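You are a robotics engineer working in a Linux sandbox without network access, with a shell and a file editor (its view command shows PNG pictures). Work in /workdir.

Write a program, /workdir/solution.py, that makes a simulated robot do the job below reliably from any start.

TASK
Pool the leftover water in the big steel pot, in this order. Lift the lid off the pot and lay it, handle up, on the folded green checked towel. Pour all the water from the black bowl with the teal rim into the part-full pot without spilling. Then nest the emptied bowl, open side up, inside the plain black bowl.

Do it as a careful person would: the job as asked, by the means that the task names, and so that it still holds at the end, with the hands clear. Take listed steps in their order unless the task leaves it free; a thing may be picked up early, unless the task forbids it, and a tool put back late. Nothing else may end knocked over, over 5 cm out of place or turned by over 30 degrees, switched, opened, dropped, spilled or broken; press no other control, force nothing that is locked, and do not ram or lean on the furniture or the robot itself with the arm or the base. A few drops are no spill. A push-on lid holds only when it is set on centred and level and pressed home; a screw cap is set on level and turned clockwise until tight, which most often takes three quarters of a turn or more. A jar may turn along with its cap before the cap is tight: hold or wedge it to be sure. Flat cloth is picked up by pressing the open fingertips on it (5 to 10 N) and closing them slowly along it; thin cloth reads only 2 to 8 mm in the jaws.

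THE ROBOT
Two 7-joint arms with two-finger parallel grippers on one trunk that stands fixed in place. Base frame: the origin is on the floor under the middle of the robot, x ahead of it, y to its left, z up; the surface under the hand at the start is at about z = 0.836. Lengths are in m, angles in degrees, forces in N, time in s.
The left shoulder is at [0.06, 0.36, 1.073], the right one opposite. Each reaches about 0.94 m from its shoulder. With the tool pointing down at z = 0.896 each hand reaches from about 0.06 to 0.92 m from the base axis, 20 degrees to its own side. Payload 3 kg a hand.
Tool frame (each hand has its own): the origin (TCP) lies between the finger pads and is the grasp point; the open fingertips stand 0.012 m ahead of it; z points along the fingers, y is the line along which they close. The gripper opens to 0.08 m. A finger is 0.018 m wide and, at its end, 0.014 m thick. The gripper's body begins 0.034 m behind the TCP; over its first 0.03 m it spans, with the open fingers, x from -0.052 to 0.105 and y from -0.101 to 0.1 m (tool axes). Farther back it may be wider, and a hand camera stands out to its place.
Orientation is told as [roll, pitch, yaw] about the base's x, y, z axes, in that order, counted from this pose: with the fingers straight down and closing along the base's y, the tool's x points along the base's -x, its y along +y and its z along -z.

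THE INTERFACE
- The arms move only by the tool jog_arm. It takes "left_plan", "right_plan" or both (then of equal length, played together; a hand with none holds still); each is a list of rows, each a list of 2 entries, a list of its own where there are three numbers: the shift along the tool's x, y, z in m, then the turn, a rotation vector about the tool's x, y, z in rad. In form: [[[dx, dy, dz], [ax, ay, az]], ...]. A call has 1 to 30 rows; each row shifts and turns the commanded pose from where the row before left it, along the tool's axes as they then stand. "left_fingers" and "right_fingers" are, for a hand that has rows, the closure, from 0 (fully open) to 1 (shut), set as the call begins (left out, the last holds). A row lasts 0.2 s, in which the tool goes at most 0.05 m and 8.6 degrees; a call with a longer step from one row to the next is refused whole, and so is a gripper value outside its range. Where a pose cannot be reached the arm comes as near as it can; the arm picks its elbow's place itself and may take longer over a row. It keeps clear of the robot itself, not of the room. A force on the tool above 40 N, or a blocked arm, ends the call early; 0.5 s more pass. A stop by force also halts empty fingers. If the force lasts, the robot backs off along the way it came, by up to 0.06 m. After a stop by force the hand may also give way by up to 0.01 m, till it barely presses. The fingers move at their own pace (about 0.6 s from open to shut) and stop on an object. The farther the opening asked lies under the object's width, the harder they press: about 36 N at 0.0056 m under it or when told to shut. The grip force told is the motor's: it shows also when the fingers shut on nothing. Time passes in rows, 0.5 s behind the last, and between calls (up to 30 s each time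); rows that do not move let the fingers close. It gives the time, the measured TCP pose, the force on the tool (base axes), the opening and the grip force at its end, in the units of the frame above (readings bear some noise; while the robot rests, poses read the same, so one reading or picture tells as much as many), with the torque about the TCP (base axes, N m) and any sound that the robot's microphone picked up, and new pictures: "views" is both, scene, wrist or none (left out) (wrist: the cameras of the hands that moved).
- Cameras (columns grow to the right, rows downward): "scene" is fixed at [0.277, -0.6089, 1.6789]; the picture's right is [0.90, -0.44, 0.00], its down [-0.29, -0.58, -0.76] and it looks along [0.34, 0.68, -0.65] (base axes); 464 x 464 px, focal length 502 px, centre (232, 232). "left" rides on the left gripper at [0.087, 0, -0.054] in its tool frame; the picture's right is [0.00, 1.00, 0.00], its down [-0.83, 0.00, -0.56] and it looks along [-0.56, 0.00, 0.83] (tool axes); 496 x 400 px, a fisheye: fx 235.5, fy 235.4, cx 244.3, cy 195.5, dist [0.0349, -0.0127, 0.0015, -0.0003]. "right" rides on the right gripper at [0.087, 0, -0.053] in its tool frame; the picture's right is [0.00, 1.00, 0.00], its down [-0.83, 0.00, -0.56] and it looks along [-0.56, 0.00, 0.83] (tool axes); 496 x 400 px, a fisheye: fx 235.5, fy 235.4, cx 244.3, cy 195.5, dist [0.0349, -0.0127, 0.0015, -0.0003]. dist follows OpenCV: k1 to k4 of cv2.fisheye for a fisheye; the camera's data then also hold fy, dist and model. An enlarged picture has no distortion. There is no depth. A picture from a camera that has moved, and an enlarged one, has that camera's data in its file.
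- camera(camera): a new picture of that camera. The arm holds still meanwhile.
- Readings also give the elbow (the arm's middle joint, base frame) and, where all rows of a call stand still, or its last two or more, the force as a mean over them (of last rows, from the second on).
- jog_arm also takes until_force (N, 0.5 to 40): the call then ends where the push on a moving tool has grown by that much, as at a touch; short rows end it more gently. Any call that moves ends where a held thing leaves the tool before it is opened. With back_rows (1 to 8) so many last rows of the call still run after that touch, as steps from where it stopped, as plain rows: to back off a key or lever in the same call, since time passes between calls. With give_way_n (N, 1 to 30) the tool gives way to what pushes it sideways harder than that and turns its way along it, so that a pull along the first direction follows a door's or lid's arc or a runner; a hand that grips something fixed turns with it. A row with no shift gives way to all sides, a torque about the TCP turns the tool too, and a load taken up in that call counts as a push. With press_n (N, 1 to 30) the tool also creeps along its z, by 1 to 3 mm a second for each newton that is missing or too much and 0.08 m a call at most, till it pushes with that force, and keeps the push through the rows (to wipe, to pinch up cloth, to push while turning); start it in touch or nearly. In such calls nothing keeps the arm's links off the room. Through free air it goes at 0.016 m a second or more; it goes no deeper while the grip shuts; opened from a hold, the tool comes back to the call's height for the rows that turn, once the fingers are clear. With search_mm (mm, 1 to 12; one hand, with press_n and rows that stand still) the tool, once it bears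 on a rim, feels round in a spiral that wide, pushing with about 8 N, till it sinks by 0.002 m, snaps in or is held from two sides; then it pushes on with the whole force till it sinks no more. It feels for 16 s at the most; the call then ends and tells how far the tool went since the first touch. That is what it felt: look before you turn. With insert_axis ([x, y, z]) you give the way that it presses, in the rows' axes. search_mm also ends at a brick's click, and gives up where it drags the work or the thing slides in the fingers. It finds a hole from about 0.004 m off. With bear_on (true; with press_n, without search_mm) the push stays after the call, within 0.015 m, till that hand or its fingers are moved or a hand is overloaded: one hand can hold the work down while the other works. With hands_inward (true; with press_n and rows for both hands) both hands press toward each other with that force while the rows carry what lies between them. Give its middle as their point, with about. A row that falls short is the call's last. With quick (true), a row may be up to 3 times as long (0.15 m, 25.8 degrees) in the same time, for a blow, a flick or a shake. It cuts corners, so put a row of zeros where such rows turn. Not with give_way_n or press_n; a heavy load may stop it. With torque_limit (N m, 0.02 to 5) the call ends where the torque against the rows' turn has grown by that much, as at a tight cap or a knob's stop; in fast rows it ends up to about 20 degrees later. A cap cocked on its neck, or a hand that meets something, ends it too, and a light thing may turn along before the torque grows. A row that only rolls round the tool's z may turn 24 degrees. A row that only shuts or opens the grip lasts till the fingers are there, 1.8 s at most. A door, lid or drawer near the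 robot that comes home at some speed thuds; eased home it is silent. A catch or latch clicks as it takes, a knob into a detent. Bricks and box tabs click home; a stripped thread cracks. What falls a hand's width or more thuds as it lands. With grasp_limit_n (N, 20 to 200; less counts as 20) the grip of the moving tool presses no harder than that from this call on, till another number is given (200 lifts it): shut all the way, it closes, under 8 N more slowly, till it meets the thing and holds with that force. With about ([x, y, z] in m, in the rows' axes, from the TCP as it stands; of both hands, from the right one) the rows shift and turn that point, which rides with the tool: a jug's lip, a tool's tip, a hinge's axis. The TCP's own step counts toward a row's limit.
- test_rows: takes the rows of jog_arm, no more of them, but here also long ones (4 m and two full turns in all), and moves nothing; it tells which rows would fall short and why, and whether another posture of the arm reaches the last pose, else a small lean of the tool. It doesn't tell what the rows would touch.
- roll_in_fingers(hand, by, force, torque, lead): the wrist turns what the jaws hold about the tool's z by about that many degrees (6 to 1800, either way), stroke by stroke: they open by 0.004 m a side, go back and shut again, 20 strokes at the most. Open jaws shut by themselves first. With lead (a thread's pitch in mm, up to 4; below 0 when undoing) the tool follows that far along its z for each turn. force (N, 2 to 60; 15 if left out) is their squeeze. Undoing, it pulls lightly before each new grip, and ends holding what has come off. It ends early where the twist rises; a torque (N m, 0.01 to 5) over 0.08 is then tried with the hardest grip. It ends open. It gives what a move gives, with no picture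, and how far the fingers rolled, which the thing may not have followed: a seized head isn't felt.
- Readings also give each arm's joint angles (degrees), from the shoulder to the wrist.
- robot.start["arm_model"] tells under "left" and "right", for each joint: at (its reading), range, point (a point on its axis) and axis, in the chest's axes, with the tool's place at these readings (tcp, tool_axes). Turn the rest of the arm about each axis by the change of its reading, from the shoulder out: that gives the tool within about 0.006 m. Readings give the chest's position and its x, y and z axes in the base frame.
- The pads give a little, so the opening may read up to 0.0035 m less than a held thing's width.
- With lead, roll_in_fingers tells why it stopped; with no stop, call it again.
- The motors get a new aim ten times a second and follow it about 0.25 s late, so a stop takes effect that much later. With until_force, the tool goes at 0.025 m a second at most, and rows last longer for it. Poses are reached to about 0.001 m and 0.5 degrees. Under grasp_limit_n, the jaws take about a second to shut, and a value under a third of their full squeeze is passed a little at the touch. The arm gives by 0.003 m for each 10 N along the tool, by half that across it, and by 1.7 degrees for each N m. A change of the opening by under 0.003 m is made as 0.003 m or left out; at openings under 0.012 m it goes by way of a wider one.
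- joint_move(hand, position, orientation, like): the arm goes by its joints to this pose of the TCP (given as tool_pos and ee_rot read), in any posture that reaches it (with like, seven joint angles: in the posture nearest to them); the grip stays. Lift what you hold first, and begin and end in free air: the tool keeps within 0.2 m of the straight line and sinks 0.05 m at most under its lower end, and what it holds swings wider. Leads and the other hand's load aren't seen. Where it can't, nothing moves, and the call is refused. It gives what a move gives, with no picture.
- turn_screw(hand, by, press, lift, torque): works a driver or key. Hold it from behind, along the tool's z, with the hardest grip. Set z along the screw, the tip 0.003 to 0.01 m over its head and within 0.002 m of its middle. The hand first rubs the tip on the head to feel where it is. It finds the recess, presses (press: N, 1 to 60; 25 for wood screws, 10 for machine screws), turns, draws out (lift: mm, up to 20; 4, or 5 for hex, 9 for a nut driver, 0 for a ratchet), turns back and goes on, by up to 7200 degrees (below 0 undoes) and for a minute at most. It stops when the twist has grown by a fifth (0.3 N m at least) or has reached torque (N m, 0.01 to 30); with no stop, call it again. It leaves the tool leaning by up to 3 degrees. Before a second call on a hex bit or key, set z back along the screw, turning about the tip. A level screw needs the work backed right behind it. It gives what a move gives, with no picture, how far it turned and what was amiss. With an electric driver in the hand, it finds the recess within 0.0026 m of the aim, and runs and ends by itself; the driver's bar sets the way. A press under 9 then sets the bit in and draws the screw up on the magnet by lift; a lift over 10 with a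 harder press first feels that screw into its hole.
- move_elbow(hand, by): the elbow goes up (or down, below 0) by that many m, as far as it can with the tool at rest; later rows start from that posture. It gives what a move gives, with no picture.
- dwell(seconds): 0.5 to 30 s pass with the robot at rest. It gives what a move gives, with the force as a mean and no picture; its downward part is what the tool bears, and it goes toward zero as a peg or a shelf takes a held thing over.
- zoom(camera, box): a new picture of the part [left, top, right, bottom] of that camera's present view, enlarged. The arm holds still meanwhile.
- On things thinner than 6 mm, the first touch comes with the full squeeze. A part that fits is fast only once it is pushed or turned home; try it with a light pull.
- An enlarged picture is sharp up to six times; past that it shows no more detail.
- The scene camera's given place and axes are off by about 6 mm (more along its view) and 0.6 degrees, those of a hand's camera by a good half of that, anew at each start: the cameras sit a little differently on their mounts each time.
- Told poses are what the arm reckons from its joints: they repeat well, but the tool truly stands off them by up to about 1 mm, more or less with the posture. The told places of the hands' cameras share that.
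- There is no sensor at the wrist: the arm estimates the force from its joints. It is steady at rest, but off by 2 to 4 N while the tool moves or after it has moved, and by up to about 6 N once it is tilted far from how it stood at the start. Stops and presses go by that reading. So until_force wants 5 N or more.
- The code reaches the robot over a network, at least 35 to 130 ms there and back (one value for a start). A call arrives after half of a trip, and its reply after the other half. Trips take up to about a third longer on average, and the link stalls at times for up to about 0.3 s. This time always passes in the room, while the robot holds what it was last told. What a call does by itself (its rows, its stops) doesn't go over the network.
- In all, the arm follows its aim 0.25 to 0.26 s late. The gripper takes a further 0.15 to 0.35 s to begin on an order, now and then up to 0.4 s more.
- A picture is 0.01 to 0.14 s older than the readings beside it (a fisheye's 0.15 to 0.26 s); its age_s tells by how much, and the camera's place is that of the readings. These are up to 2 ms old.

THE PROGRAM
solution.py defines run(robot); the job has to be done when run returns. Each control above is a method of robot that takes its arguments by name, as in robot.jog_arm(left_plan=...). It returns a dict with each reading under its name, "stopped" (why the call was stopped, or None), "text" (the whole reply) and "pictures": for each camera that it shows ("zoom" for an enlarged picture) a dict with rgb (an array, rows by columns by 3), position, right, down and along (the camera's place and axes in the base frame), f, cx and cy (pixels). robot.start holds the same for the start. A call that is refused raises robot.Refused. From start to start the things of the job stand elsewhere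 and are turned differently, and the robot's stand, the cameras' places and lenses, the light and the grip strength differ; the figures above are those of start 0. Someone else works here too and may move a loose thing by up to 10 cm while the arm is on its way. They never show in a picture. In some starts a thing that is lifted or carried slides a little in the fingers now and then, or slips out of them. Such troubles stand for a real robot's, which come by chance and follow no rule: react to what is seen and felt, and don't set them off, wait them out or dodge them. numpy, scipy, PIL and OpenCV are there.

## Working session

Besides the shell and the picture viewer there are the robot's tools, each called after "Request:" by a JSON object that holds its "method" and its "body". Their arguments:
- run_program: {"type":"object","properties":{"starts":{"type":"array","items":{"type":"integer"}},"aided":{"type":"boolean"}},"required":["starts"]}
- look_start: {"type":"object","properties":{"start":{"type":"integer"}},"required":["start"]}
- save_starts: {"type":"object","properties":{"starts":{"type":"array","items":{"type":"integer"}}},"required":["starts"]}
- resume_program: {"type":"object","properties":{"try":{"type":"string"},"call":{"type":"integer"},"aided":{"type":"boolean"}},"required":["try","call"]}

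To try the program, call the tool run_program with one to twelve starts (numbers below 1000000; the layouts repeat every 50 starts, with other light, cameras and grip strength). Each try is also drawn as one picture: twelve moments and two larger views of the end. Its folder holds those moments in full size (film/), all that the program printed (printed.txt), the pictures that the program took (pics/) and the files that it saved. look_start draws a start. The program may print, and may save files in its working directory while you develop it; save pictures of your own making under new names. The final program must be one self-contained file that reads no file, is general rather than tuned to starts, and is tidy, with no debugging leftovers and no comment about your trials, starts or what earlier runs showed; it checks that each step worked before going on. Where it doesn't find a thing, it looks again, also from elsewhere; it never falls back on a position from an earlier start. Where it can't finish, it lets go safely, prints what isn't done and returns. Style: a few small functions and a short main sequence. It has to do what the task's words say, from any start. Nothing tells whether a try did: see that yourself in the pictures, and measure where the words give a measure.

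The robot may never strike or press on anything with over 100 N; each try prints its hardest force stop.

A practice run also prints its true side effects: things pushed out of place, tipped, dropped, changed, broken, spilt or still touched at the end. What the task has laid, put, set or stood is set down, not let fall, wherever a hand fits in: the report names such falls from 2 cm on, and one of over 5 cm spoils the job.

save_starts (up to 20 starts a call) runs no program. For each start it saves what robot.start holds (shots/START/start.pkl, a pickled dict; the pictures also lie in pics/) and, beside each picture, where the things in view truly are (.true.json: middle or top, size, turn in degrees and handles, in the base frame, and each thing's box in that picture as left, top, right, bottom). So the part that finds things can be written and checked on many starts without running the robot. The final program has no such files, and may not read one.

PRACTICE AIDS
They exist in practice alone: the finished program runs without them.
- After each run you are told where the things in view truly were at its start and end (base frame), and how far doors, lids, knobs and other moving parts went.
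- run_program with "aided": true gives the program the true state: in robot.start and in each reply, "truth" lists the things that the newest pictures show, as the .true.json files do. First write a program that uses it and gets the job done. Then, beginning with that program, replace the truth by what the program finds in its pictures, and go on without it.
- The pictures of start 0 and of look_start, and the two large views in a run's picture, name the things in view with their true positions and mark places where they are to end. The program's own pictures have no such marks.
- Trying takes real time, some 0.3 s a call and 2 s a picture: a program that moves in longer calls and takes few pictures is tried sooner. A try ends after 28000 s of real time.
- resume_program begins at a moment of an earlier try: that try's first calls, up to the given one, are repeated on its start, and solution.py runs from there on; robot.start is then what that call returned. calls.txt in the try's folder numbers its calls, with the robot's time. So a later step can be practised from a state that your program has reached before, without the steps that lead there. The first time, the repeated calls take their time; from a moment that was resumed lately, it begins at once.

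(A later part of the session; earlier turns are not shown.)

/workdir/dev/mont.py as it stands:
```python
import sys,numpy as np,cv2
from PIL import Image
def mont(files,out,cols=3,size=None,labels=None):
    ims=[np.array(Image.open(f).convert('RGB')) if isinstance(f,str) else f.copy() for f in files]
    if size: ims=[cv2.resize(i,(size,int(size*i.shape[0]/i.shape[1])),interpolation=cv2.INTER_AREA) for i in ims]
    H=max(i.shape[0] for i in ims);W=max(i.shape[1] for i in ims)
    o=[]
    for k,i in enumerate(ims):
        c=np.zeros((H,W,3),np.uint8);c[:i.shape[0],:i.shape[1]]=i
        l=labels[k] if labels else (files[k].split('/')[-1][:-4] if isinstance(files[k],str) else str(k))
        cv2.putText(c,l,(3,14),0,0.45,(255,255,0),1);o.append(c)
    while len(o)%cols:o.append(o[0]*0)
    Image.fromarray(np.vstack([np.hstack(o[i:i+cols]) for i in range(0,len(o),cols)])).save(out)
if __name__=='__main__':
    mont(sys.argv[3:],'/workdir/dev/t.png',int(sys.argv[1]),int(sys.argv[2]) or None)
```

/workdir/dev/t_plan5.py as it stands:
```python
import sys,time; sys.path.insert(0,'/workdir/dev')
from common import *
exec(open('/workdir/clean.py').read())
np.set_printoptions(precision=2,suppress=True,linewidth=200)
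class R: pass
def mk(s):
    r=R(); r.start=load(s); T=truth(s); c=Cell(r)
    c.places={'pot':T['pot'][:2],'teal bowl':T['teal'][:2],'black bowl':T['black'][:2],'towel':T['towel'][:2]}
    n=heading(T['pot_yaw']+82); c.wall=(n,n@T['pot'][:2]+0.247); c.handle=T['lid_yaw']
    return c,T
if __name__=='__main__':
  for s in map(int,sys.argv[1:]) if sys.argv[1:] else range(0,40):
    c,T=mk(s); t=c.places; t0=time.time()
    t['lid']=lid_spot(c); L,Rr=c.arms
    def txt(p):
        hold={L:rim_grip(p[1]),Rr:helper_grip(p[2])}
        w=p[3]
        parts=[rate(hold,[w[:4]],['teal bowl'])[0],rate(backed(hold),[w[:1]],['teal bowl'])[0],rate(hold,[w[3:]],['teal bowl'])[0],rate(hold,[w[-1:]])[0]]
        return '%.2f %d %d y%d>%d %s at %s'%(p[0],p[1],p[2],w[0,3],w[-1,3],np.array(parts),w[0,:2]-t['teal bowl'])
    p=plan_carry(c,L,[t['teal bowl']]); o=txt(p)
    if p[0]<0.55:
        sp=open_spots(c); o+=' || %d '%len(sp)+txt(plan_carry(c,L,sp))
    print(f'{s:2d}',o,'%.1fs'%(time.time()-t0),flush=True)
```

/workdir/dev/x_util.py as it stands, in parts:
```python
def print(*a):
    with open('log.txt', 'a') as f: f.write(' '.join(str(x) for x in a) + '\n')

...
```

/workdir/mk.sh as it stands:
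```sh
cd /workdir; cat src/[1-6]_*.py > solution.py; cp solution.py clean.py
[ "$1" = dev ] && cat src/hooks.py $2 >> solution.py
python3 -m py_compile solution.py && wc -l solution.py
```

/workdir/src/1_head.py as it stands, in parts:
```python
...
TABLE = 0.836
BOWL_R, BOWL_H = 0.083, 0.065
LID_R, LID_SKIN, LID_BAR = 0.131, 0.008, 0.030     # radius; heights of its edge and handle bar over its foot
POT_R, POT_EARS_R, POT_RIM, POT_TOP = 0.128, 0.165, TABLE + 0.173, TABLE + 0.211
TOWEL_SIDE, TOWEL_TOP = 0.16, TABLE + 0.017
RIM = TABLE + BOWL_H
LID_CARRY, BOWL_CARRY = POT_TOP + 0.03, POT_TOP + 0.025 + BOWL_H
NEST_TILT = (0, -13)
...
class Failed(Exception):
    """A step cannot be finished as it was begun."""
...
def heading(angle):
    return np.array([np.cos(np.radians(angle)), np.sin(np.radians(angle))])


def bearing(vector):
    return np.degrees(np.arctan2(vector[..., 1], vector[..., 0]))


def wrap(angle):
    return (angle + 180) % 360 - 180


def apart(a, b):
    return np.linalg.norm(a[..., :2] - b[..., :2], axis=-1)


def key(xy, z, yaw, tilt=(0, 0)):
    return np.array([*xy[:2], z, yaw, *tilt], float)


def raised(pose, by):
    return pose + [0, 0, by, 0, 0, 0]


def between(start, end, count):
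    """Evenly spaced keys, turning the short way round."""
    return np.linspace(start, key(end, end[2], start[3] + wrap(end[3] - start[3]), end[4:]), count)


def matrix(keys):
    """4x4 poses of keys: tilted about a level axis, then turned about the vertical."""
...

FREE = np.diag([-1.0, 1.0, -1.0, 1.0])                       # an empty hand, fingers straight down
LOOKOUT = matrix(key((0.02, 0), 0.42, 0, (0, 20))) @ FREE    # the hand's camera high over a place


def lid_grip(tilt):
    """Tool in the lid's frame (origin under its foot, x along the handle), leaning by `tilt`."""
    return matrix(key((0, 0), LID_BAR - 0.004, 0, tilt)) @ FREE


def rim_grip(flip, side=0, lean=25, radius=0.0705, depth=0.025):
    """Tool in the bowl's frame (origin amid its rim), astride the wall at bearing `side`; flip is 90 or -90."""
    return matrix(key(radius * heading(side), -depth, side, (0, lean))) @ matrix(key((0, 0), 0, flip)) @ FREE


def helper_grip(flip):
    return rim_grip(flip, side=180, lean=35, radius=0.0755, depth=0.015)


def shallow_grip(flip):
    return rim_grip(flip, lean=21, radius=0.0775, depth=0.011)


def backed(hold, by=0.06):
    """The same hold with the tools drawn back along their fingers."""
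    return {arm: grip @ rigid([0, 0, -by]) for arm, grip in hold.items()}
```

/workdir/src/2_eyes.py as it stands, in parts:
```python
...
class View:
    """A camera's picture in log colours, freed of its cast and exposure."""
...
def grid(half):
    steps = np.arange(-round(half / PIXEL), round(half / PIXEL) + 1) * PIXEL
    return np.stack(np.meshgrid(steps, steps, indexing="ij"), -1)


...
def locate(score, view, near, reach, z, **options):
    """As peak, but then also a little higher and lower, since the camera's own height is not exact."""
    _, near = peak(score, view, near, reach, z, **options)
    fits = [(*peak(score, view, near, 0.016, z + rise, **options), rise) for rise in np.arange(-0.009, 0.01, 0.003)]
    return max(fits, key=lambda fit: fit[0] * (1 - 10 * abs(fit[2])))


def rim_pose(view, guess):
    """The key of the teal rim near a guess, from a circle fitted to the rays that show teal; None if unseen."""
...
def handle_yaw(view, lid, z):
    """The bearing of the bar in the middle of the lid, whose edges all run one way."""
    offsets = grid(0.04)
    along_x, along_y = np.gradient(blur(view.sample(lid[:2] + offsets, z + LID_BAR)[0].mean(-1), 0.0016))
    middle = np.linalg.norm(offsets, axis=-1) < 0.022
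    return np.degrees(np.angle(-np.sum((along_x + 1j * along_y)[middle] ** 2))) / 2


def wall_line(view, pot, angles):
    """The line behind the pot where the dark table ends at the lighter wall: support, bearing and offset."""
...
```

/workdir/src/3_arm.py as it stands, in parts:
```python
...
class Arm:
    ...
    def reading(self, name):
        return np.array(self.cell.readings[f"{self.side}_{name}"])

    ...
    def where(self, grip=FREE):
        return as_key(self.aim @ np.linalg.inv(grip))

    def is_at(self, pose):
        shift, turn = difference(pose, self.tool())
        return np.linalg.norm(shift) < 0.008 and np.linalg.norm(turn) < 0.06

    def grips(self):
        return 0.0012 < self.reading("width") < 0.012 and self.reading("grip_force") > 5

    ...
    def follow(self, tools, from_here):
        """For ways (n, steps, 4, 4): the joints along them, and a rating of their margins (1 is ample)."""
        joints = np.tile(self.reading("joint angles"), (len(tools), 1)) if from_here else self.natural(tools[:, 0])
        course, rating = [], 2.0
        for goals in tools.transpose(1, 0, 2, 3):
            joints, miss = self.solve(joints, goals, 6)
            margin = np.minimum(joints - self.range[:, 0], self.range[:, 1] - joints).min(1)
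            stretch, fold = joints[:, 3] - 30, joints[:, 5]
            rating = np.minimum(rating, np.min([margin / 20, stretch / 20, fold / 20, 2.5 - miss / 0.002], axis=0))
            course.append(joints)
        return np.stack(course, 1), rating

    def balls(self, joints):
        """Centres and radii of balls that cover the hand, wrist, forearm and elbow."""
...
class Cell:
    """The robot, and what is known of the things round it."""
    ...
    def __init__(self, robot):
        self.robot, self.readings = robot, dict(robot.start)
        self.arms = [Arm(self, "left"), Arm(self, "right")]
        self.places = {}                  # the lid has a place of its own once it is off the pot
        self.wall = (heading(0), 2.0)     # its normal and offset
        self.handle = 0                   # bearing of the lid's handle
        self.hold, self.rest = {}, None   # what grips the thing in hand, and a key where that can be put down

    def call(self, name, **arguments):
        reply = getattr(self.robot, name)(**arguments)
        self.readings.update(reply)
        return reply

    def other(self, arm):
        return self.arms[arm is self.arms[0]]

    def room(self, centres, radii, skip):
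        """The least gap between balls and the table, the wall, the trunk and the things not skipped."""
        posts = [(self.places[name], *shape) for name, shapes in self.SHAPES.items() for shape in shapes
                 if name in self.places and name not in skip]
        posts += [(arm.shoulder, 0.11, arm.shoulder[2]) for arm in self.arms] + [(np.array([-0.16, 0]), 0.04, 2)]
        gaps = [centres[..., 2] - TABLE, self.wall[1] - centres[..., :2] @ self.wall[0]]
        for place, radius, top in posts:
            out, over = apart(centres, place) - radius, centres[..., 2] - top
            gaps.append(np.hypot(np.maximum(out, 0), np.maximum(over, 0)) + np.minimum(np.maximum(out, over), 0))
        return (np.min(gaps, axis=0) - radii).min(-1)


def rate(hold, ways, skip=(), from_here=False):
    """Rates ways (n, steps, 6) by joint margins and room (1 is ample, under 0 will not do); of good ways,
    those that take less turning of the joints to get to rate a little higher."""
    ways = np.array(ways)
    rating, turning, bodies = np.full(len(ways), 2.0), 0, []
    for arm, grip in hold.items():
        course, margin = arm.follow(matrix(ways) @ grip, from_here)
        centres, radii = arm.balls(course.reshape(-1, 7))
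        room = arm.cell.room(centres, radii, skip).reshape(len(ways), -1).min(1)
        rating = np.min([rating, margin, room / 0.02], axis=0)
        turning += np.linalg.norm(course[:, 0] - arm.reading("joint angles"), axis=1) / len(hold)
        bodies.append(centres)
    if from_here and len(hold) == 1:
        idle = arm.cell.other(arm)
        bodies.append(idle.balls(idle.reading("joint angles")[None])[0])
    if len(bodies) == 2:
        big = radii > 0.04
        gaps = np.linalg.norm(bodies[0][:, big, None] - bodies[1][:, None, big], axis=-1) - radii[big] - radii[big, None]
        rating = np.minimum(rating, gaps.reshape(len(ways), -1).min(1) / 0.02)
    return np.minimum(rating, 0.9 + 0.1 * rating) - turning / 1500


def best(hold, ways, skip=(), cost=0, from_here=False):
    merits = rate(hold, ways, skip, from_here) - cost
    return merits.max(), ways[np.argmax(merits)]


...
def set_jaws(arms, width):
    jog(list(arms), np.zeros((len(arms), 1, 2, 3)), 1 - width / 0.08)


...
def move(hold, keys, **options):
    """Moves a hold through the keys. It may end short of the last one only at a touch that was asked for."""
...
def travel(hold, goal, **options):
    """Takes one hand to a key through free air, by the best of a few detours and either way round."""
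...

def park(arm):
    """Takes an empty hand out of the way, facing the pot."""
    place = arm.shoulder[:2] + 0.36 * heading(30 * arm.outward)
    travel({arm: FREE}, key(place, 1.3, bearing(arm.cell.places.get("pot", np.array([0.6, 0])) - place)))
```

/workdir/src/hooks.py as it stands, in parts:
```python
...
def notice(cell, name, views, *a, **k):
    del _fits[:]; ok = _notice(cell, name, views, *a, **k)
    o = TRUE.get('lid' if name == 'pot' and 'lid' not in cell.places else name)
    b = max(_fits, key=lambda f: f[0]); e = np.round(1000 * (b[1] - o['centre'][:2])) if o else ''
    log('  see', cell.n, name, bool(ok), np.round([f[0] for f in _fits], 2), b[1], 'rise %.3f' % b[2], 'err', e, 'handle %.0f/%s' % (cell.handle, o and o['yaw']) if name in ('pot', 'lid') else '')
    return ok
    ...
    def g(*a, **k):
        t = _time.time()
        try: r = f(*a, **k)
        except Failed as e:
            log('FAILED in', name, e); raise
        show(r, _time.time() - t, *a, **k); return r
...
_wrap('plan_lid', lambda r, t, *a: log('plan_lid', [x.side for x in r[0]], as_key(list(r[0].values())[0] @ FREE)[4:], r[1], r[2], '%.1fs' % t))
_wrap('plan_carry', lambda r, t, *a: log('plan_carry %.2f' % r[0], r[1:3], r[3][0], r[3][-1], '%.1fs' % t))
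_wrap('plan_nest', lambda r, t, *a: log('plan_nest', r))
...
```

```bash
cd /workdir; python3 - <<'E'
import re
def sub(p,a,b,n=1):
    s=open(p).read(); assert a in s,(p,a); open(p,'w').write(s.replace(a,b) if n==0 else s.replace(a,b,n))
p='src/1_head.py'
sub(p,'LID_CARRY, BOWL_CARRY = POT_TOP + 0.03, POT_TOP + 0.025 + BOWL_H','HIGH, BOWL_HIGH = POT_TOP + 0.03, POT_TOP + 0.025 + BOWL_H     # where a foot, and a bowl\'s rim, clear the pot')
s=open(p).read(); i=s.index('FREE = np.diag'); j=s.index('def backed')
s=s[:i]+'''FREE = np.diag([-1.0, 1.0, -1.0, 1.0])                       # an empty hand, fingers straight down
LOOKOUT = matrix(key((0.02, 0), 0.42, 0, (0, 20))) @ FREE    # the hand's camera high over a place
WATCH = matrix(key((-0.17, 0), 0.27, 0)) @ FREE              # the hand's camera over and beside a place

# Places on the wall of a bowl (origin amid its rim), leaning as the wall does there.
DEEP = matrix(key((0.0705, 0), -0.025, 0, (0, 25)))
SHALLOW = matrix(key((0.0775, 0), -0.011, 0, (0, 21)))
ACROSS = matrix(key((-0.0755, 0), -0.015, 180, (0, 35)))


def astride(wall, flip):
    """The grip on that place of a bowl's wall; flip, 90 or -90, tells which finger is inside."""
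    return wall @ matrix(key((0, 0), 0, flip)) @ FREE


def lid_grip(tilt):
    """The grip on the lid (origin under its foot, x along the handle), leaning by `tilt`."""
    return matrix(key((0, 0), LID_BAR - 0.004, 0, tilt)) @ FREE


'''+s[j:]
open(p,'w').write(s)
p='src/3_arm.py'
sub(p,'''        course, rating = [], 2.0
''','''        course, ratings = [], []
''')
sub(p,'''            rating = np.minimum(rating, np.min([margin / 20, stretch / 20, fold / 20, 2.5 - miss / 0.002], axis=0))
            course.append(joints)
        return np.stack(course, 1), rating''','''            ratings.append(np.min([margin / 20, stretch / 20, fold / 20, 2.5 - miss / 0.002], axis=0))
            course.append(joints)
        return np.stack(course, 1), np.stack(ratings, 1)''')
sub(p,'the joints along them, and a rating of their margins (1 is ample)','the joints along them, and ratings of their margins (1 is ample)')
s=open(p).read(); i=s.index('    rating, turning, bodies = '); j=s.index('def best(')
s=s[:i]+'''    ratings, bodies, turning = [], [], 0
    for arm, grip in hold.items():
        course, margins = arm.follow(matrix(ways) @ grip, from_here)
        centres, radii = arm.balls(course.reshape(-1, 7))
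        ratings += [margins.ravel(), arm.cell.room(centres, radii, skip) / 0.02]
        bodies.append(centres)
        turning += np.linalg.norm(course[:, 0] - arm.reading("joint angles"), axis=1) / len(hold)
    if from_here:
        idle = arm.cell.other(arm)
        bodies.append(idle.balls(idle.reading("joint angles")[None])[0])
    if len(bodies) == 2:
        big = radii > 0.04
        gaps = np.linalg.norm(bodies[0][:, big, None] - bodies[1][:, None, big], axis=-1)
        ratings.append((gaps - radii[big] - radii[big, None]).min((1, 2)) / 0.02)
    ratings = np.clip(np.min(ratings, axis=0), -10, 2).reshape(len(ways), -1)
    return np.minimum(ratings.min(1), 0.9) + 0.1 * ratings.mean(1) - 0.05 - turning / 1500


'''+s[j:]
i=s.index('def park(')
s=s[:i]+'''def park(arm):
    """Takes an empty hand out of the way."""
    travel({arm: FREE}, key(arm.shoulder[:2] + 0.36 * heading(30 * arm.outward), 1.25, 0))
'''
s=s.replace('''        self.wall = (heading(0), 2.0)     # its normal and offset''','''        self.wall = None                  # its normal and offset''')
s=s.replace('''        gaps = [centres[..., 2] - TABLE, self.wall[1] - centres[..., :2] @ self.wall[0]]
''','''        gaps = [centres[..., 2] - TABLE] + ([self.wall[1] - centres[..., :2] @ self.wall[0]] if self.wall else [])
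''')
open(p,'w').write(s)
E
cat > src/4_find.py <<'E'


# ---------------------------------------------------------------- finding

# For each thing: how a view is scored for it, at what height, and the least score that counts.
LOOKS = {"pot": (score_lid, POT_RIM, 0.25), "lid": (score_lid, TOWEL_TOP, 0.3),
         "towel": (score_towel, TOWEL_TOP, 0.35), "teal bowl": (score_teal, RIM, 0.2),
         "black bowl": (score_black, RIM, 0.27)}
STANDPOINTS = np.array([(0.42, 0.4), (0.42, 0.05), (0.42, -0.25), (0.62, 0.25), (0.42, 0.62)])


def look(arm):
    return View(arm.cell.call("camera", camera=arm.side)["pictures"][arm.side])


def look_from(hold, place, z):
    """Takes a hand's camera to a place, from whichever side suits the arm, and looks."""
    (arm, _), = hold.items()
    travel(hold, best(hold, [[key(place, z, yaw)] for yaw in YAWS], from_here=True)[1][0])
    return look(arm)


def notice(cell, name, views, anywhere=False):
    """Looks for a thing round its last place, or more strictly anywhere; notes it and tells whether it showed."""
    score, z, least = LOOKS[name]
    near, reach, least = (np.array([0.8, 0.1]), 0.62, 1.5 * least) if anywhere else (cell.places[name], 0.13, least)
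    merit, place, view = max(((*locate(score, view, near, reach, z), view) for view in views), key=lambda fit: fit[0])
    if merit >= least:
        cell.places[name] = place
        if name == ("lid" if "lid" in cell.places else "pot"):
            cell.handle = handle_yaw(view, place, z)
    return merit >= least


def find(cell, name, view):
    """Finds a thing again in a view, and gives how far it is from its last place."""
    last = cell.places[name]
    if not notice(cell, name, [view]):
        raise Failed(f"the {name} is not to be seen where it was")
    return apart(cell.places[name], last)


def survey(cell):
    """Looks over the table from one standpoint after another until every thing in sight has been found."""
    left, right = cell.arms
    views = [look(left), look(right)]
    park(right)
    views.append(look_from({left: LOOKOUT}, STANDPOINTS[0], TABLE))
    cell.places.pop("lid", None)
    missing = set(LOOKS)
    for place in STANDPOINTS[1:]:
        views.append(look_from({left: LOOKOUT}, place, TABLE))
        missing = {name for name in missing if not notice(cell, name, views, anywhere=True)}
        if missing in ({"lid"}, {"towel"}, set()):     # the lid may be on the pot, or on the towel
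            break
    if missing - {"lid"} - set(cell.places):
        raise Failed(f"not found: {', '.join(missing - {'lid'})}")
    if cell.wall is None:
        _, angle, offset = max(wall_line(view, cell.places["pot"], np.arange(-75, 76)) for view in views)
        cell.wall = (heading(angle), offset)
E
cat > src/5_plan.py <<'E'


# ---------------------------------------------------------------- planning

def column(xy, first, last, yaw):
    return np.linspace(key(xy, first, yaw), key(xy, last, yaw), 4)


def clearance(cell, places, skip):
    """How far places are from the wall and from the outlines of all things but one."""
    gaps = [apart(places, cell.places[name]) - shapes[0][0] for name, shapes in cell.SHAPES.items()
            if name in cell.places and name != skip]
    return np.min([cell.wall[1] - places @ cell.wall[0], *gaps], axis=0)


def lid_spot(cell):
    """The place nearest the towel's middle where the lid, which is wider, touches nothing else."""
    spots = cell.places["towel"] + grid(0.06).reshape(-1, 2)
    lacking = np.maximum(LID_R + 0.012 - clearance(cell, spots, "lid"), 0)
    return spots[np.argmin(apart(spots, cell.places["towel"]) + 10 * lacking)]


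def plan_lid(cell, name):
    """The hold for the lid, the key to take it at and the key to lay it at."""
    takes = [column(cell.places[name], LOOKS[name][1], HIGH + 0.06, cell.handle + flip) for flip in (0, 180)]
    lays = [column(lid_spot(cell), TOWEL_TOP, HIGH + 0.06, yaw) for yaw in YAWS]
    plans = []
    for arm, tilt in itertools.product(cell.arms, [(0, 0), (0, 15), (0, -15), (0, -30), (15, 0), (-15, 0)]):
        hold = {arm: lid_grip(tilt)}
        (taken, take), (laid, lay) = best(hold, takes, [name]), best(hold, lays, ["lid"])
        plans.append((min(taken, laid) - np.hypot(*tilt) / 40, hold, take[0], lay[0]))
    return max(plans, key=lambda plan: plan[0])[1:]


def pour_ways(pot):
    """Ways that tip the bowl about its lip, which stays over the pot's middle and sinks toward it."""
    return np.array([[key(pot - heading(yaw + side) * BOWL_R * heading(tilt)[0],
                          BOWL_HIGH - 0.045 * min(tilt / 60, 1) + BOWL_R * heading(tilt)[1],
                          yaw, tilt * heading(side + 90)) for tilt in np.linspace(0, 90, 7)]
                     for yaw in YAWS for side in range(90, 271, 30)])


def rate_pours(hold, pours):
    """As rate, preferring to pour straight away from the hand."""
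    return rate(hold, pours) - 0.1 * np.abs(pours[:, -1, 4]) / 90


def plan_carry(cell, main, spots):
    """The merit, the two hands' hold and the way for lifting the bowl at one of the spots to over the pot."""
    pours = pour_ways(cell.places["pot"])
    lifts = np.array([column(spot, RIM, BOWL_HIGH, yaw) for spot in spots for yaw in YAWS])
    plans = []
    for flip in (-90, 90):
        poured = rate_pours({main: astride(DEEP, flip)}, pours)
        for other_flip in (-90, 90):
            hold = {main: astride(DEEP, flip), cell.other(main): astride(ACROSS, other_flip)}
            ends = np.minimum(poured, rate(hold, pours[:, :1]))
            starts = np.minimum(rate(hold, lifts, ["teal bowl"]), rate(backed(hold), lifts[:, :1], ["teal bowl"]))
            starts -= apart(lifts[:, 0], cell.places["teal bowl"])
            pairs = list(itertools.product(np.argsort(-starts)[:8], np.argsort(-ends)[:8]))
            ways = [np.vstack([lifts[a], between(lifts[a, -1], pours[b, 0], 6)[1:]]) for a, b in pairs]
            for (a, b), way, merit in zip(pairs, ways, rate(hold, ways, ["teal bowl"])):
                extra = 0.05 * (starts[a] + ends[b]) - abs(way[-1, 3] - way[0, 3]) / 2000
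                plans.append((min(merit, starts[a], ends[b]) + extra, hold, way))
    return max(plans, key=lambda plan: plan[0])


def open_spots(cell):
    """Places within the things' span, and so on the table, to which the teal bowl can be slid straight."""
    teal, axes = cell.places["teal bowl"], np.array([cell.wall[0], heading(bearing(cell.wall[0]) + 90)])
    span = (np.array(list(cell.places.values())) - teal) @ axes.T
    shifts = np.array(list(itertools.product(np.arange(-2, 4), np.arange(-7, 8)))) * 0.04
    shifts = shifts[((shifts >= span.min(0)) & (shifts <= span.max(0))).all(1)] @ axes
    gaps = clearance(cell, teal + np.linspace(0, 1, 6)[:, None, None] * shifts, "teal bowl") - BOWL_R
    return teal + shifts[(gaps >= np.minimum(gaps[0], 0.02) - 0.005).all(0)]


def plan_nest(cell, hold):
    """The yaw at which to bring the bowl down into the black one, the hand rather on the robot's side."""
    (arm, _), = hold.items()
    black = cell.places["black bowl"]
    ways = [np.linspace(key(black, RIM + 0.02, yaw, NEST_TILT), key(black, BOWL_HIGH, yaw), 4) for yaw in YAWS]
    beyond = np.maximum(heading(YAWS - bearing(black - arm.shoulder[:2]))[0], 0)
    return best(hold, ways, ["black bowl"], 0.2 * beyond)[1][0, 3]
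E
python3 - <<'E'
def sub(p,a,b):
    s=open(p).read(); assert a in s,(p,a); open(p,'w').write(s.replace(a,b))
p='/workdir/src/2_eyes.py'
sub(p,'''    return max(fits, key=lambda fit: fit[0] * (1 - 10 * abs(fit[2])))''','''    return max(fits, key=lambda fit: fit[0] * (1 - 10 * abs(fit[2])))[:2]''')
p='/workdir/src/hooks.py'
sub(p,"""'rise %.3f' % b[2], ""","")
sub(p,"""r[1:3], r[3][0], r[3][-1]""","""[round(g[1, 0]) for g in r[1].values()], r[2][0], r[2][-1]""")
p='/workdir/dev/t_plan5.py'
sub(p,"hold={L:rim_grip(p[1]),Rr:helper_grip(p[2])}","hold=p[1]")
sub(p,"w=p[3]","w=p[2]")
sub(p,"p[0],p[1],p[2],w","p[0],*[round(g[1,0]) for g in hold.values()],w")
E
cat > src/6_steps.py <<'E'


# ---------------------------------------------------------------- handling

def come_over(hold, pose):
    """Brings a hand high over a thing at that key, its jaws half open."""
    travel(backed(hold), key(pose, HIGH, pose[3]))
    set_jaws(hold, 0.04)


def close_on(hold, pose):
    """Moves the open fingers round a thing at that key and grips it."""
    (arm, grip), = hold.items()
    move(backed(hold), [pose], speed=0.12)
    move(hold, [pose], speed=0.04, until_force=9)
    if not arm.is_at(matrix(pose) @ grip):
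        raise Failed("the fingers met something on their way")
    set_jaws(hold, 0)
    if not arm.grips():
        raise Failed("the fingers shut on nothing")
    arm.cell.hold[arm] = grip


def sight(hold, name, pose):
    """Looks at the thing that is about to be taken at that key, and gives the key where it is."""
    (arm, _), = hold.items()
    if find(arm.cell, name, look(arm)) > 0.03:
        raise Failed(f"the {name} has been moved")
    turn = 0 if name == "teal bowl" else wrap(2 * (arm.cell.handle - pose[3])) / 2
    return key(arm.cell.places[name], pose[2], pose[3] + turn, pose[4:])


def take(cell, hold, name, pose):
    """Comes down on a thing that is expected at that key, looking twice on the way, and grips it."""
    come_over(hold, pose)
    pose = sight(hold, name, pose)
    move(backed(hold), [pose], speed=0.12)
    cell.rest = sight(hold, name, pose)
    close_on(hold, cell.rest)
    if name != "pot":
        del cell.places[name]


def lower(hold, pose):
    """Brings what is held down to that key, or until it is borne."""
    move(hold, [raised(pose, 0.025)], speed=0.12)
    move(hold, [raised(pose, -0.005)], speed=0.02, until_force=6)


def release(hold, width, by=0.06):
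    """Opens the jaws and draws the fingers straight back."""
    set_jaws(hold, width)
    for arm, grip in list(hold.items()):
        del arm.cell.hold[arm]
        move(backed({arm: grip}, by), [arm.where(grip)], speed=0.05)


def clear_hands(cell):
    """Puts down what is still held where it can rest, and parks both hands."""
    hold = cell.hold = {arm: grip for arm, grip in cell.hold.items() if arm.grips()}
    if hold:
        arm, grip = next(iter(hold.items()))
        here = arm.where(grip)
        if apart(here, cell.rest) > 0.02:
            top = max(here[2], HIGH + cell.rest[2] - TABLE)
            move(hold, [key(here, top, here[3]), key(cell.rest, top, cell.rest[3])], speed=0.07, spin=15)
        lower(hold, cell.rest)
        release(hold, 0.03)
    for arm in cell.arms:
        here = arm.where()
        if here[2] < HIGH:
            move({arm: FREE}, [key(here, HIGH + 0.03, here[3], here[4:])])
        park(arm)


# ---------------------------------------------------------------- the job

def lay_lid(cell):
    """Takes the lid from the pot, or from where it has come to lie, and lays it on the towel."""
    name = "lid" if "lid" in cell.places else "pot"
    hold, taken, laid = plan_lid(cell, name)
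    (arm, _), = hold.items()
    park(cell.other(arm))
    take(cell, hold, name, taken)
    move(hold, [key(cell.rest, HIGH, cell.rest[3])], speed=0.05)
    travel(hold, key(laid, HIGH, laid[3]), speed=0.14)
    cell.rest = laid
    lower(hold, laid)
    release(hold, 0.04)
    cell.places["lid"] = laid[:2]
    move(backed(hold), [key(laid, HIGH, laid[3])])
    find(cell, "lid", look(arm))


def take_in_both_hands(cell, main):
    """Grips the teal bowl, first sliding it to where both hands have room if need be; gives the way to the pot."""
    teal, helper = cell.places["teal bowl"], cell.other(main)
    merit, both, way = plan_carry(cell, main, [teal])
    if merit < 0.55:
        merit, both, way = plan_carry(cell, main, open_spots(cell))
    hold, helping = {main: both[main]}, {helper: both[helper]}
    slides = [np.vstack([column(teal, HIGH, RIM, yaw), between(key(teal, RIM, yaw), way[0], 6)]) for yaw in YAWS]
    start = best(hold, slides, ["teal bowl"], np.abs(wrap(YAWS - way[0, 3])) / 200)[1][3]
    park(helper)
    take(cell, hold, "teal bowl", start)
    if apart(start, way[0]) > 0.01 or start[3] != way[0, 3]:
        move(hold, [raised(cell.rest, 0.003), raised(way[0], 0.003), way[0]], speed=0.06, spin=20)
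        cell.rest = way[0]
    come_over(helping, cell.rest)
    close_on(helping, cell.rest)
    return way


def pour_water(cell):
    """Carries the teal bowl level in both hands to over the pot, where one hand empties it."""
    main = min(cell.arms, key=lambda arm: apart(arm.shoulder, cell.places["black bowl"]))
    helper = cell.other(main)
    way = take_in_both_hands(cell, main)
    move(cell.hold, [key(cell.rest, BOWL_HIGH, cell.rest[3])], speed=0.06)
    move(cell.hold, [way[-1]], speed=0.07, spin=15)
    release({helper: cell.hold[helper]}, 0.03, 0.08)
    find(cell, "pot", look_from({helper: WATCH}, cell.places["pot"], POT_RIM))
    park(helper)
    rim_pose(look(main), main.where(cell.hold[main]))
    pours = pour_ways(cell.places["pot"])
    pour = pours[np.argmax(rate_pours(cell.hold, pours) - apart(pours[:, 0], way[-1]))]
    move(cell.hold, pour[:1], speed=0.05, spin=15)
    move(cell.hold, pour[1:], spin=24)
    cell.call("dwell", seconds=2)
    move(cell.hold, pour[-2::-1])
    rim_pose(look(main), main.where(cell.hold[main]))


def nest_bowl(cell):
    hold = dict(cell.hold)
    (arm, grip), = hold.items()
    for _ in range(3):
        yaw = plan_nest(cell, hold)
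        travel(hold, key(cell.places["black bowl"], BOWL_HIGH, yaw))
        if find(cell, "black bowl", look(arm)) < 0.02:
            break
    black = cell.places["black bowl"]
    lower(hold, key(black - 0.003 * heading(yaw), RIM + 0.022, yaw, NEST_TILT))
    cell.rest = key(black, RIM + 0.022, yaw)
    rim_pose(look(arm), arm.where(grip))
    release(hold, 0.012, 0.01)
    set_jaws(hold, 0)
    hold = {arm: SHALLOW @ np.linalg.inv(DEEP) @ grip}
    cell.hold.update(hold)
    move(hold, [raised(arm.where(hold[arm]), 0.012), key(black, RIM + 0.035, yaw)], speed=0.03)
    rim_pose(look(arm), arm.where(hold[arm]))
    move(hold, [key(black, RIM + 0.015, yaw)], speed=0.015, until_force=6)
    release(hold, 0.012)
    rim = rim_pose(look(arm), key(black, RIM + 0.008, yaw))
    move(hold, [key(black, RIM + 0.15, yaw)])
    rim = rim_pose(look(arm), key(black, RIM + 0.008, yaw))


def persist(cell, step):
    """Does a step; if it fails, frees the hands, looks round afresh and tries again."""
    for _ in range(3):
        try:
            return step(cell)
        except Failed as trouble:
            print(f"{step.__name__}: {trouble}; trying again")
            clear_hands(cell)
            survey(cell)
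    return step(cell)


def run(robot):
    cell = Cell(robot)
    steps = [lay_lid, pour_water, nest_bowl]
    try:
        survey(cell)
        while steps:
            persist(cell, steps[0])
            del steps[0]
    except (Failed, robot.Refused) as trouble:
        print(f"Not done: {', '.join(step.__name__ for step in steps)} ({trouble})")
    try:
        clear_hands(cell)
    except (Failed, robot.Refused) as trouble:
        print(f"The hands are not parked ({trouble})")
E
bash mk.sh dev; python3 dev/t_plan5.py 0 3 5 11 24 25 30 31 32 33 39
```

```text
922 solution.py
 0 0.36 1 -1 y45>60 [0.31 0.49 0.92 0.93] at [0. 0.] || 12 0.44 1 1 y90>90 [0.46 0.59 0.98 1.01] at [0.   0.08] 5.5s
 3 -0.06 1 1 y90>90 [ 0.06 -0.1   0.71  1.01] at [0. 0.] || 21 0.86 1 -1 y15>60 [0.92 0.92 0.93 0.92] at [0.   0.12] 4.3s
 5 -1.70 -1 -1 y-165>-210 [-1.6  -1.43  0.09  0.05] at [0. 0.] || 14 0.81 -1 1 y-165>-210 [0.89 0.87 0.98 0.99] at [0.   0.12] 3.9s
11 0.47 1 -1 y0>90 [0.91 0.9  0.56 0.45] at [0. 0.] || 9 0.47 1 -1 y0>90 [0.91 0.9  0.56 0.45] at [0. 0.] 3.4s
24 0.03 1 1 y105>105 [-0.01 -0.    0.96  1.01] at [0. 0.] || 8 0.80 1 -1 y0>60 [0.92 0.91 0.92 0.9 ] at [0.   0.16] 3.5s
25 -0.48 -1 -1 y-165>-225 [-0.42  0.84 -0.45 -0.09] at [0. 0.] || 15 0.87 -1 1 y-165>-255 [0.93 0.94 0.98 0.97] at [0.   0.08] 4.4s
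30 0.29 1 1 y90>90 [0.28 0.23 0.97 1.01] at [0. 0.] || 17 0.87 1 -1 y30>75 [0.84 0.89 0.94 0.94] at [0.   0.04] 3.9s
31 0.46 1 -1 y0>75 [0.43 0.93 0.95 0.94] at [0. 0.] || 23 0.76 1 -1 y15>60 [0.74 0.8  0.91 0.89] at [ 0.   -0.04] 4.6s
32 0.12 1 -1 y30>60 [0.09 0.89 0.93 0.89] at [0. 0.] || 14 0.93 1 -1 y15>60 [0.95 0.94 0.94 0.89] at [ 0.   -0.08] 3.9s
33 0.06 1 1 y105>105 [0.01 0.23 0.96 1.  ] at [0. 0.] || 15 0.74 1 -1 y0>75 [0.94 0.94 0.94 0.92] at [0.04 0.24] 4.2s
39 0.15 1 1 y90>90 [0.1  0.1  0.96 1.  ] at [0. 0.] || 21 0.91 1 -1 y15>60 [0.93 0.94 0.94 0.92] at [-0.04 -0.08] 4.6s
```

```bash
cd /workdir; cat > dev/sub.py <<'E'
def sub(p,a,b):
    p=p if p.startswith('/') else '/workdir/src/'+p
    s=open(p).read(); assert s.count(a)==1,(p,s.count(a),a); open(p,'w').write(s.replace(a,b))
def cut(p,a,b,new):
    p=p if p.startswith('/') else '/workdir/src/'+p
    s=open(p).read(); i=s.index(a); j=s.index(b,i) if b else len(s); open(p,'w').write(s[:i]+new+s[j:])
E
cd dev; python3 - <<'E'
from sub import *
sub('5_plan.py','''def plan_carry(cell, main, spots):
    """The merit, the two hands' hold and the way for lifting the bowl at one of the spots to over the pot."""
    pours = pour_ways(cell.places["pot"])
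    lifts = np.array([column(spot, RIM, BOWL_HIGH, yaw) for spot in spots for yaw in YAWS])
''','''def plan_carry(cell, main):
    """The two hands' hold, and their way from the bowl's place, or a roomier one nearby, to over the pot."""
    pours = pour_ways(cell.places["pot"])
    lifts = np.array([column(spot, RIM, BOWL_HIGH, yaw) for spot in open_spots(cell) for yaw in YAWS])
    shifts = apart(lifts[:, 0], cell.places["teal bowl"])
''')
sub('5_plan.py','''starts -= apart(lifts[:, 0], cell.places["teal bowl"])''','''starts -= shifts + 0.25 * (shifts > 0)''')
sub('6_steps.py','''    merit, both, way = plan_carry(cell, main, [teal])
    if merit < 0.55:
        merit, both, way = plan_carry(cell, main, open_spots(cell))
''','''    _, both, way = plan_carry(cell, main)
''')
E
cd ..; bash mk.sh dev
```

```text
921 solution.py
```

Request:
{"method": "run_program", "body": {"starts": [0,5], "aided": true}}

```text
start 0: the program ran to its end; ended at 170 s after 72 calls; force stops 0; side effects: none; picture: runs/023_start0/film.png
truly, at the start (base frame, m): pot lid middle [0.612, -0.068, 1.026], turned -130.0 degrees; folded tea towel middle [0.613, 0.269, 0.844], turned 51.0 degrees; plastic bowl middle [0.363, 0.285, 0.869], turned 5.0 degrees; stock pot middle [0.612, -0.068, 0.942], turned -82.0 degrees; black bowl top [0.493, 0.526, 0.84], turned -26.0 degrees
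truly, at the end (base frame, m): pot lid middle [0.617, 0.272, 0.87], turned -15.0 degrees; plastic bowl middle [0.497, 0.522, 0.877], turned 87.0 degrees; stock pot middle [0.612, -0.068, 0.942], turned -82.0 degrees; black bowl top [0.498, 0.521, 0.84], turned -25.0 degrees; plastic bowl middle [0.498, 0.521, 0.869], turned -25.0 degrees

start 5: the program ran to its end; ended at 212 s after 81 calls; force stops 0; side effects: none; picture: runs/023_start5/film.png
truly, at the start (base frame, m): pot lid middle [0.562, -0.218, 1.026], turned -130.0 degrees; folded tea towel middle [0.595, 0.162, 0.844], turned 48.0 degrees; plastic bowl middle [0.281, -0.097, 0.869], turned -95.0 degrees; stock pot middle [0.562, -0.218, 0.942], turned -82.0 degrees; black bowl top [0.297, 0.228, 0.84], turned -37.0 degrees
truly, at the end (base frame, m): pot lid middle [0.597, 0.17, 0.87], turned -135.0 degrees; folded tea towel middle [0.595, 0.162, 0.844], turned 48.0 degrees; plastic bowl middle [0.281, -0.097, 0.869], turned -95.0 degrees; stock pot middle [0.562, -0.218, 0.942], turned -82.0 degrees; black bowl top [0.297, 0.228, 0.84], turned -37.0 degrees; rag bag middle [0.62, 0.72, 0.962], turned -70.0 degrees
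pour_water: the teal bowl has been moved; trying again
pour_water: the teal bowl has been moved; trying again
pour_water: the teal bowl has been moved; trying again
Not done: pour_water, nest_bowl (the teal bowl has been moved)
```

```bash
cd /workdir; cat runs/023_start0/log.txt | cut -c1-220; echo; cat runs/023_start5/log.txt | cut -c1-220
```

```text
  see 7 towel True [0.79 0.83 0.81 0.82] [0.612 0.274] err [-1.  5.] 
  see 7 lid False [0.27 0.25 0.28 0.23] [ 0.648 -0.262] err [  36. -194.] handle 0/-130.0
  see 7 pot True [0.41 0.68 0.31 0.34] [ 0.611 -0.063] err [-1.  5.] handle 49/-130.0
  see 7 black bowl True [0.77 0.25 0.75 0.41] [0.489 0.526] err [-4.  0.] 
  see 7 teal bowl True [0.61 0.54 0.77 0.84] [0.359 0.289] err [-4.  4.] 
survey 7 wall 0 0.252 26s
plan_lid ['left'] [ 0. -0.] [  0.611  -0.063   1.009 228.539   0.      0.   ] [  0.612   0.274   0.853 -15.      0.      0.   ] 0.8s
  see 11 pot True [0.68] [ 0.614 -0.064] err [2. 4.] handle 47/-130.0
  see 13 pot True [0.42] [ 0.614 -0.064] err [2. 4.] handle 48/-130.0
close_on 16 l p[ 0.614 -0.065  1.035] F[-1.0, 0.1, 2.1] w0.0062 q[14, 32, 31, 83, -17, 70, -85]
   ! 20 jog_arm stopped in row 12 (left hand): the force on the tool changed by as much as was asked; the commanded pose now lies on the row's line, as far along as t []
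lower 20 l p[0.613 0.274 0.879] F[-0.9, -1.5, -0.2] w0.0062 q[-4, 19, 13, 125, -7, 36, -1]
release 22 l p[0.612 0.273 0.939] F[0.8, 0.0, 1.6] w0.0403 q[-5, 12, 14, 124, -4, 44, -3]
  see 24 lid True [0.9] [0.613 0.274] err [-4.  2.] handle -17/-15.0
DONE lay_lid 24 clock 61.2 49s lid [0.617, 0.272, 0.87] t0 towel [0.613, 0.269, 0.844] t0 teal [0.363, 0.285, 0.869] t0 black [0.493, 0.526, 0.869] t0
plan_carry 0.39 [1, -1] [ 0.359  0.289  0.901 45.     0.     0.   ] [ 0.656  0.008  1.137 60.    -0.    -0.   ] 2.4s
  see 28 teal bowl True [0.74] [0.359 0.288] err [-4.  3.] 
  see 30 teal bowl True [0.74] [0.361 0.289] err [-2.  4.] 
close_on 33 l p[0.412 0.339 0.876] F[0.7, -1.7, -1.4] w0.005 q[-4, -1, 1, 152, 21, 50, -64]
close_on 39 r p[0.308 0.235 0.885] F[3.9, 2.6, 0.5] w0.0081 q[62, 26, 2, 118, -74, 11, 0]
release 44 r p[ 0.596 -0.098  1.188] F[0.6, 0.1, -1.4] w0.0298 q[36, -8, -13, 120, 28, 42, -144]
  see 46 pot True [0.49] [ 0.61  -0.076] err [-2. -8.] handle -17/-82.0
  rim [ 0.683  0.074  1.163 60.     0.41  -1.254] guess [ 0.656  0.008  1.137 60.    -0.     0.   ] teal [0.66, 0.005, 1.101] t3 black [0.493, 0.526, 0.869] t0
  rim [ 0.636  0.052  1.173 90.    -4.176  4.399] guess [ 0.652 -0.004  1.137 90.    -0.    -0.05 ] teal [0.656, -0.006, 1.107] t3 black [0.493, 0.526, 0.869] t0
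DONE pour_water 53 clock 141.4 173s lid [0.617, 0.272, 0.87] t0 towel [0.613, 0.269, 0.844] t0 teal [0.656, -0.006, 1.107] t3 black [0.493, 0.526, 0.869] t0
plan_nest 120.0
  see 55 black bowl True [0.71] [0.494 0.524] err [ 1. -2.] 
   ! 57 jog_arm stopped in row 11 (left hand): the force on the tool changed by as much as was asked; the commanded pose now lies on the row's line, as far along as t []
lower 57 l p[0.458 0.586 0.915] F[-0.1, -0.3, 1.2] w0.0028 q[-15, 0, -17, 144, 20, 37, -19]
  rim [  0.441   0.603   0.972 119.934   1.898 -17.493] guess [  0.495   0.522   0.924 119.934  -0.303 -12.9  ] teal [0.497, 0.528, 0.895] t9 black [0.494, 0.525, 0.869] t0
release 60 l p[0.458 0.588 0.925] F[0.8, -1.6, 0.6] w0.0118 q[-15, -1, -17, 144, 19, 39, -18]
  rim [  0.492   0.524   0.928 120.025  -0.009   0.019] guess [  0.494   0.524   0.936 120.025   0.075  -0.05 ] teal [0.498, 0.518, 0.869] t0 black [0.495, 0.524, 0.87] t2
   ! 64 jog_arm stopped in row 9 (left hand): the force on the tool changed by as much as was asked; the commanded pose now lies on the row's line, as far along as th []
release 66 l p[0.445 0.61  0.968] F[0.4, -0.7, -1.9] w0.0127 q[-18, -5, -20, 140, 25, 50, -26]
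  rim [  0.494   0.521   0.912 120.     -0.343  -0.744] guess [  0.494   0.524   0.909 120.      0.      0.   ] teal [0.497, 0.522, 0.877] t1 black [0.498, 0.521, 0.869] t0
  rim [  0.494   0.52    0.913 120.      0.753  -0.33 ] guess [  0.494   0.524   0.909 120.      0.      0.   ] teal [0.497, 0.522, 0.877] t1 black [0.498, 0.521, 0.869] t0
DONE nest_bowl 69 clock 165.5 31s lid [0.617, 0.272, 0.87] t0 towel [0.613, 0.269, 0.844] t0 teal [0.497, 0.522, 0.877] t1 black [0.498, 0.521, 0.869] t0

  see 7 towel True [0.84 0.8  0.84 0.86] [0.596 0.168] err [1. 6.] 
  see 7 teal bowl True [0.64 0.18 0.37 0.82] [ 0.281 -0.097] err [-0. -0.] 
  see 7 black bowl True [0.52 0.2  0.64 0.77] [0.299 0.233] err  
  see 7 lid False [0.21 0.17 0.16 0.2 ] [ 0.676 -0.319] err [ 114. -101.] handle 0/-130.0
  see 7 pot True [0.55 0.82 0.2  0.42] [ 0.559 -0.228] err [ -3. -10.] handle 50/-130.0
survey 7 wall 0 0.246 23s
plan_lid ['right'] [  0. -15.] [ 0.559 -0.228  1.009 50.164  0.     0.   ] [ 0.596  0.168  0.853 45.     0.     0.   ] 1.0s
  see 11 pot True [0.56] [ 0.565 -0.223] err [ 3. -5.] handle 50/-130.0
  see 13 pot True [0.45] [ 0.565 -0.223] err [ 3. -5.] handle 49/-130.0
close_on 16 r p[ 0.565 -0.223  1.035] F[0.4, 0.2, 2.3] w0.0066 q[20, -7, -6, 136, 12, 39, -44]
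   ! 20 jog_arm stopped in row 12 (right hand): the force on the tool changed by as much as was asked; the commanded pose now lies on the row's line, as far along as  []
lower 20 r p[0.596 0.168 0.879] F[-0.4, 1.5, -1.0] w0.0066 q[40, 42, 5, 90, -6, 33, 3]
release 22 r p[0.585 0.157 0.937] F[0.5, 1.4, -0.4] w0.0396 q[39, 34, 6, 94, -5, 37, 3]
  see 24 lid True [0.7] [0.601 0.165] err [ 4. -5.] handle 46/-135.0
DONE lay_lid 24 clock 62.6 46s lid [0.597, 0.17, 0.87] t0 towel [0.595, 0.162, 0.844] t0 teal [0.281, -0.097, 0.869] t0 black [0.297, 0.228, 0.869] t0
plan_carry 0.55 [-1, 1] [   0.281    0.023    0.901 -165.       0.       0.   ] [   0.493   -0.265    1.137 -210.       0.      -0.   ] 2.8s
  see 28 teal bowl True [0.81] [ 0.279 -0.099] err [-2. -2.] 
  see 30 teal bowl True [0.28] [ 0.323 -0.109] err [ 42. -12.] 
FAILED in pour_water the teal bowl has been moved
  see 40 towel False [0. 0. 0. 0.] [ 0.28  -0.518] err [-315. -680.] 
  see 40 teal bowl True [0.05 0.54 0.87 0.83] [ 0.282 -0.103] err [ 1. -6.] 
  see 40 black bowl True [0.68 0.23 0.62 0.72] [0.3   0.227] err [ 3. -1.] 
  see 40 lid True [0.86 0.31 0.61 0.89] [0.598 0.165] err [ 1. -5.] handle 45/-135.0
  see 40 pot True [0.21 0.5  0.2  0.18] [ 0.553 -0.234] err [ -9. -16.] handle 45/-82.0
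survey 40 wall 0 0.253 20s
plan_carry 0.55 [-1, 1] [   0.282    0.017    0.901 -165.       0.       0.   ] [   0.481   -0.276    1.137 -210.       0.      -0.   ] 2.5s
  see 44 teal bowl True [0.79] [ 0.28  -0.099] err [-1. -2.] 
  see 46 teal bowl True [0.27] [ 0.318 -0.107] err [ 37. -10.] 
FAILED in pour_water the teal bowl has been moved
  see 56 towel False [0. 0. 0. 0.] [ 0.782 -0.33 ] err [ 187. -492.] 
  see 56 teal bowl True [0.06 0.55 0.86 0.82] [ 0.284 -0.102] err [ 3. -5.] 
  see 56 black bowl True [0.72 0.23 0.6  0.75] [0.3   0.228] err [ 3. -0.] 
  see 56 lid True [0.88 0.31 0.67 0.89] [0.599 0.166] err [ 2. -4.] handle 46/-135.0
  see 56 pot True [0.22 0.5  0.2  0.16] [ 0.553 -0.235] err [ -9. -17.] handle 46/-82.0
survey 56 wall 0 0.253 21s
plan_carry 0.55 [-1, 1] [   0.284    0.018    0.901 -165.       0.       0.   ] [   0.481   -0.276    1.137 -210.       0.      -0.   ] 2.4s
  see 60 teal bowl True [0.81] [ 0.28  -0.098] err [-1. -1.] 
  see 62 teal bowl True [0.28] [ 0.322 -0.109] err [ 41. -12.] 
FAILED in pour_water the teal bowl has been moved
  see 72 towel False [0. 0. 0. 0.] [ 0.72  -0.382] err [ 125. -544.] 
  see 72 teal bowl True [0.05 0.55 0.85 0.79] [ 0.282 -0.102] err [ 1. -5.] 
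  see 72 black bowl True [0.71 0.23 0.61 0.76] [0.3   0.229] err [3. 1.] 
  see 72 lid True [0.88 0.33 0.66 0.88] [0.596 0.174] err [-1.  4.] handle 44/-135.0
  see 72 pot True [0.2  0.49 0.2  0.19] [ 0.553 -0.234] err [ -9. -16.] handle 44/-82.0
survey 72 wall 0 0.252 22s
plan_carry 0.55 [-1, 1] [   0.282    0.018    0.901 -165.       0.       0.   ] [   0.481   -0.276    1.137 -210.       0.      -0.   ] 3.8s
  see 76 teal bowl True [0.81] [ 0.28  -0.099] err [-1. -2.] 
  see 78 teal bowl True [0.28] [ 0.323 -0.109] err [ 42. -12.] 
FAILED in pour_water the teal bowl has been moved
```

```bash
cd /workdir; A=($(ls runs/023_start0/pics/*.png)); B=($(ls runs/023_start5/pics/*.png)); echo ${A[@]##*/}; echo ${B[@]##*/}; python3 dev/mont.py 3 0 ${B[10]} ${B[11]} ${A[12]} ${A[13]} ${A[16]} ${A[17]}
```

```text
000_left.png 000_right.png 000_scene.png 001_left.png 002_right.png 006_left.png 009_left.png 015_left.png 017_left.png 032_left.png 037_left.png 039_left.png 061_right.png 063_left.png 070_left.png 073_left.png 076_left.png 082_left.png 087_left.png 089_left.png
000_left.png 000_right.png 000_scene.png 001_left.png 002_right.png 006_left.png 008_left.png 013_right.png 016_right.png 031_right.png 037_left.png 039_left.png 045_left.png 046_right.png 049_left.png 052_left.png 057_left.png 060_left.png 065_left.png 066_right.png 069_left.png 072_left.png 077_left.png 079_left.png 084_left.png 085_right.png 089_left.png 091_left.png 096_left.png 098_left.png
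```

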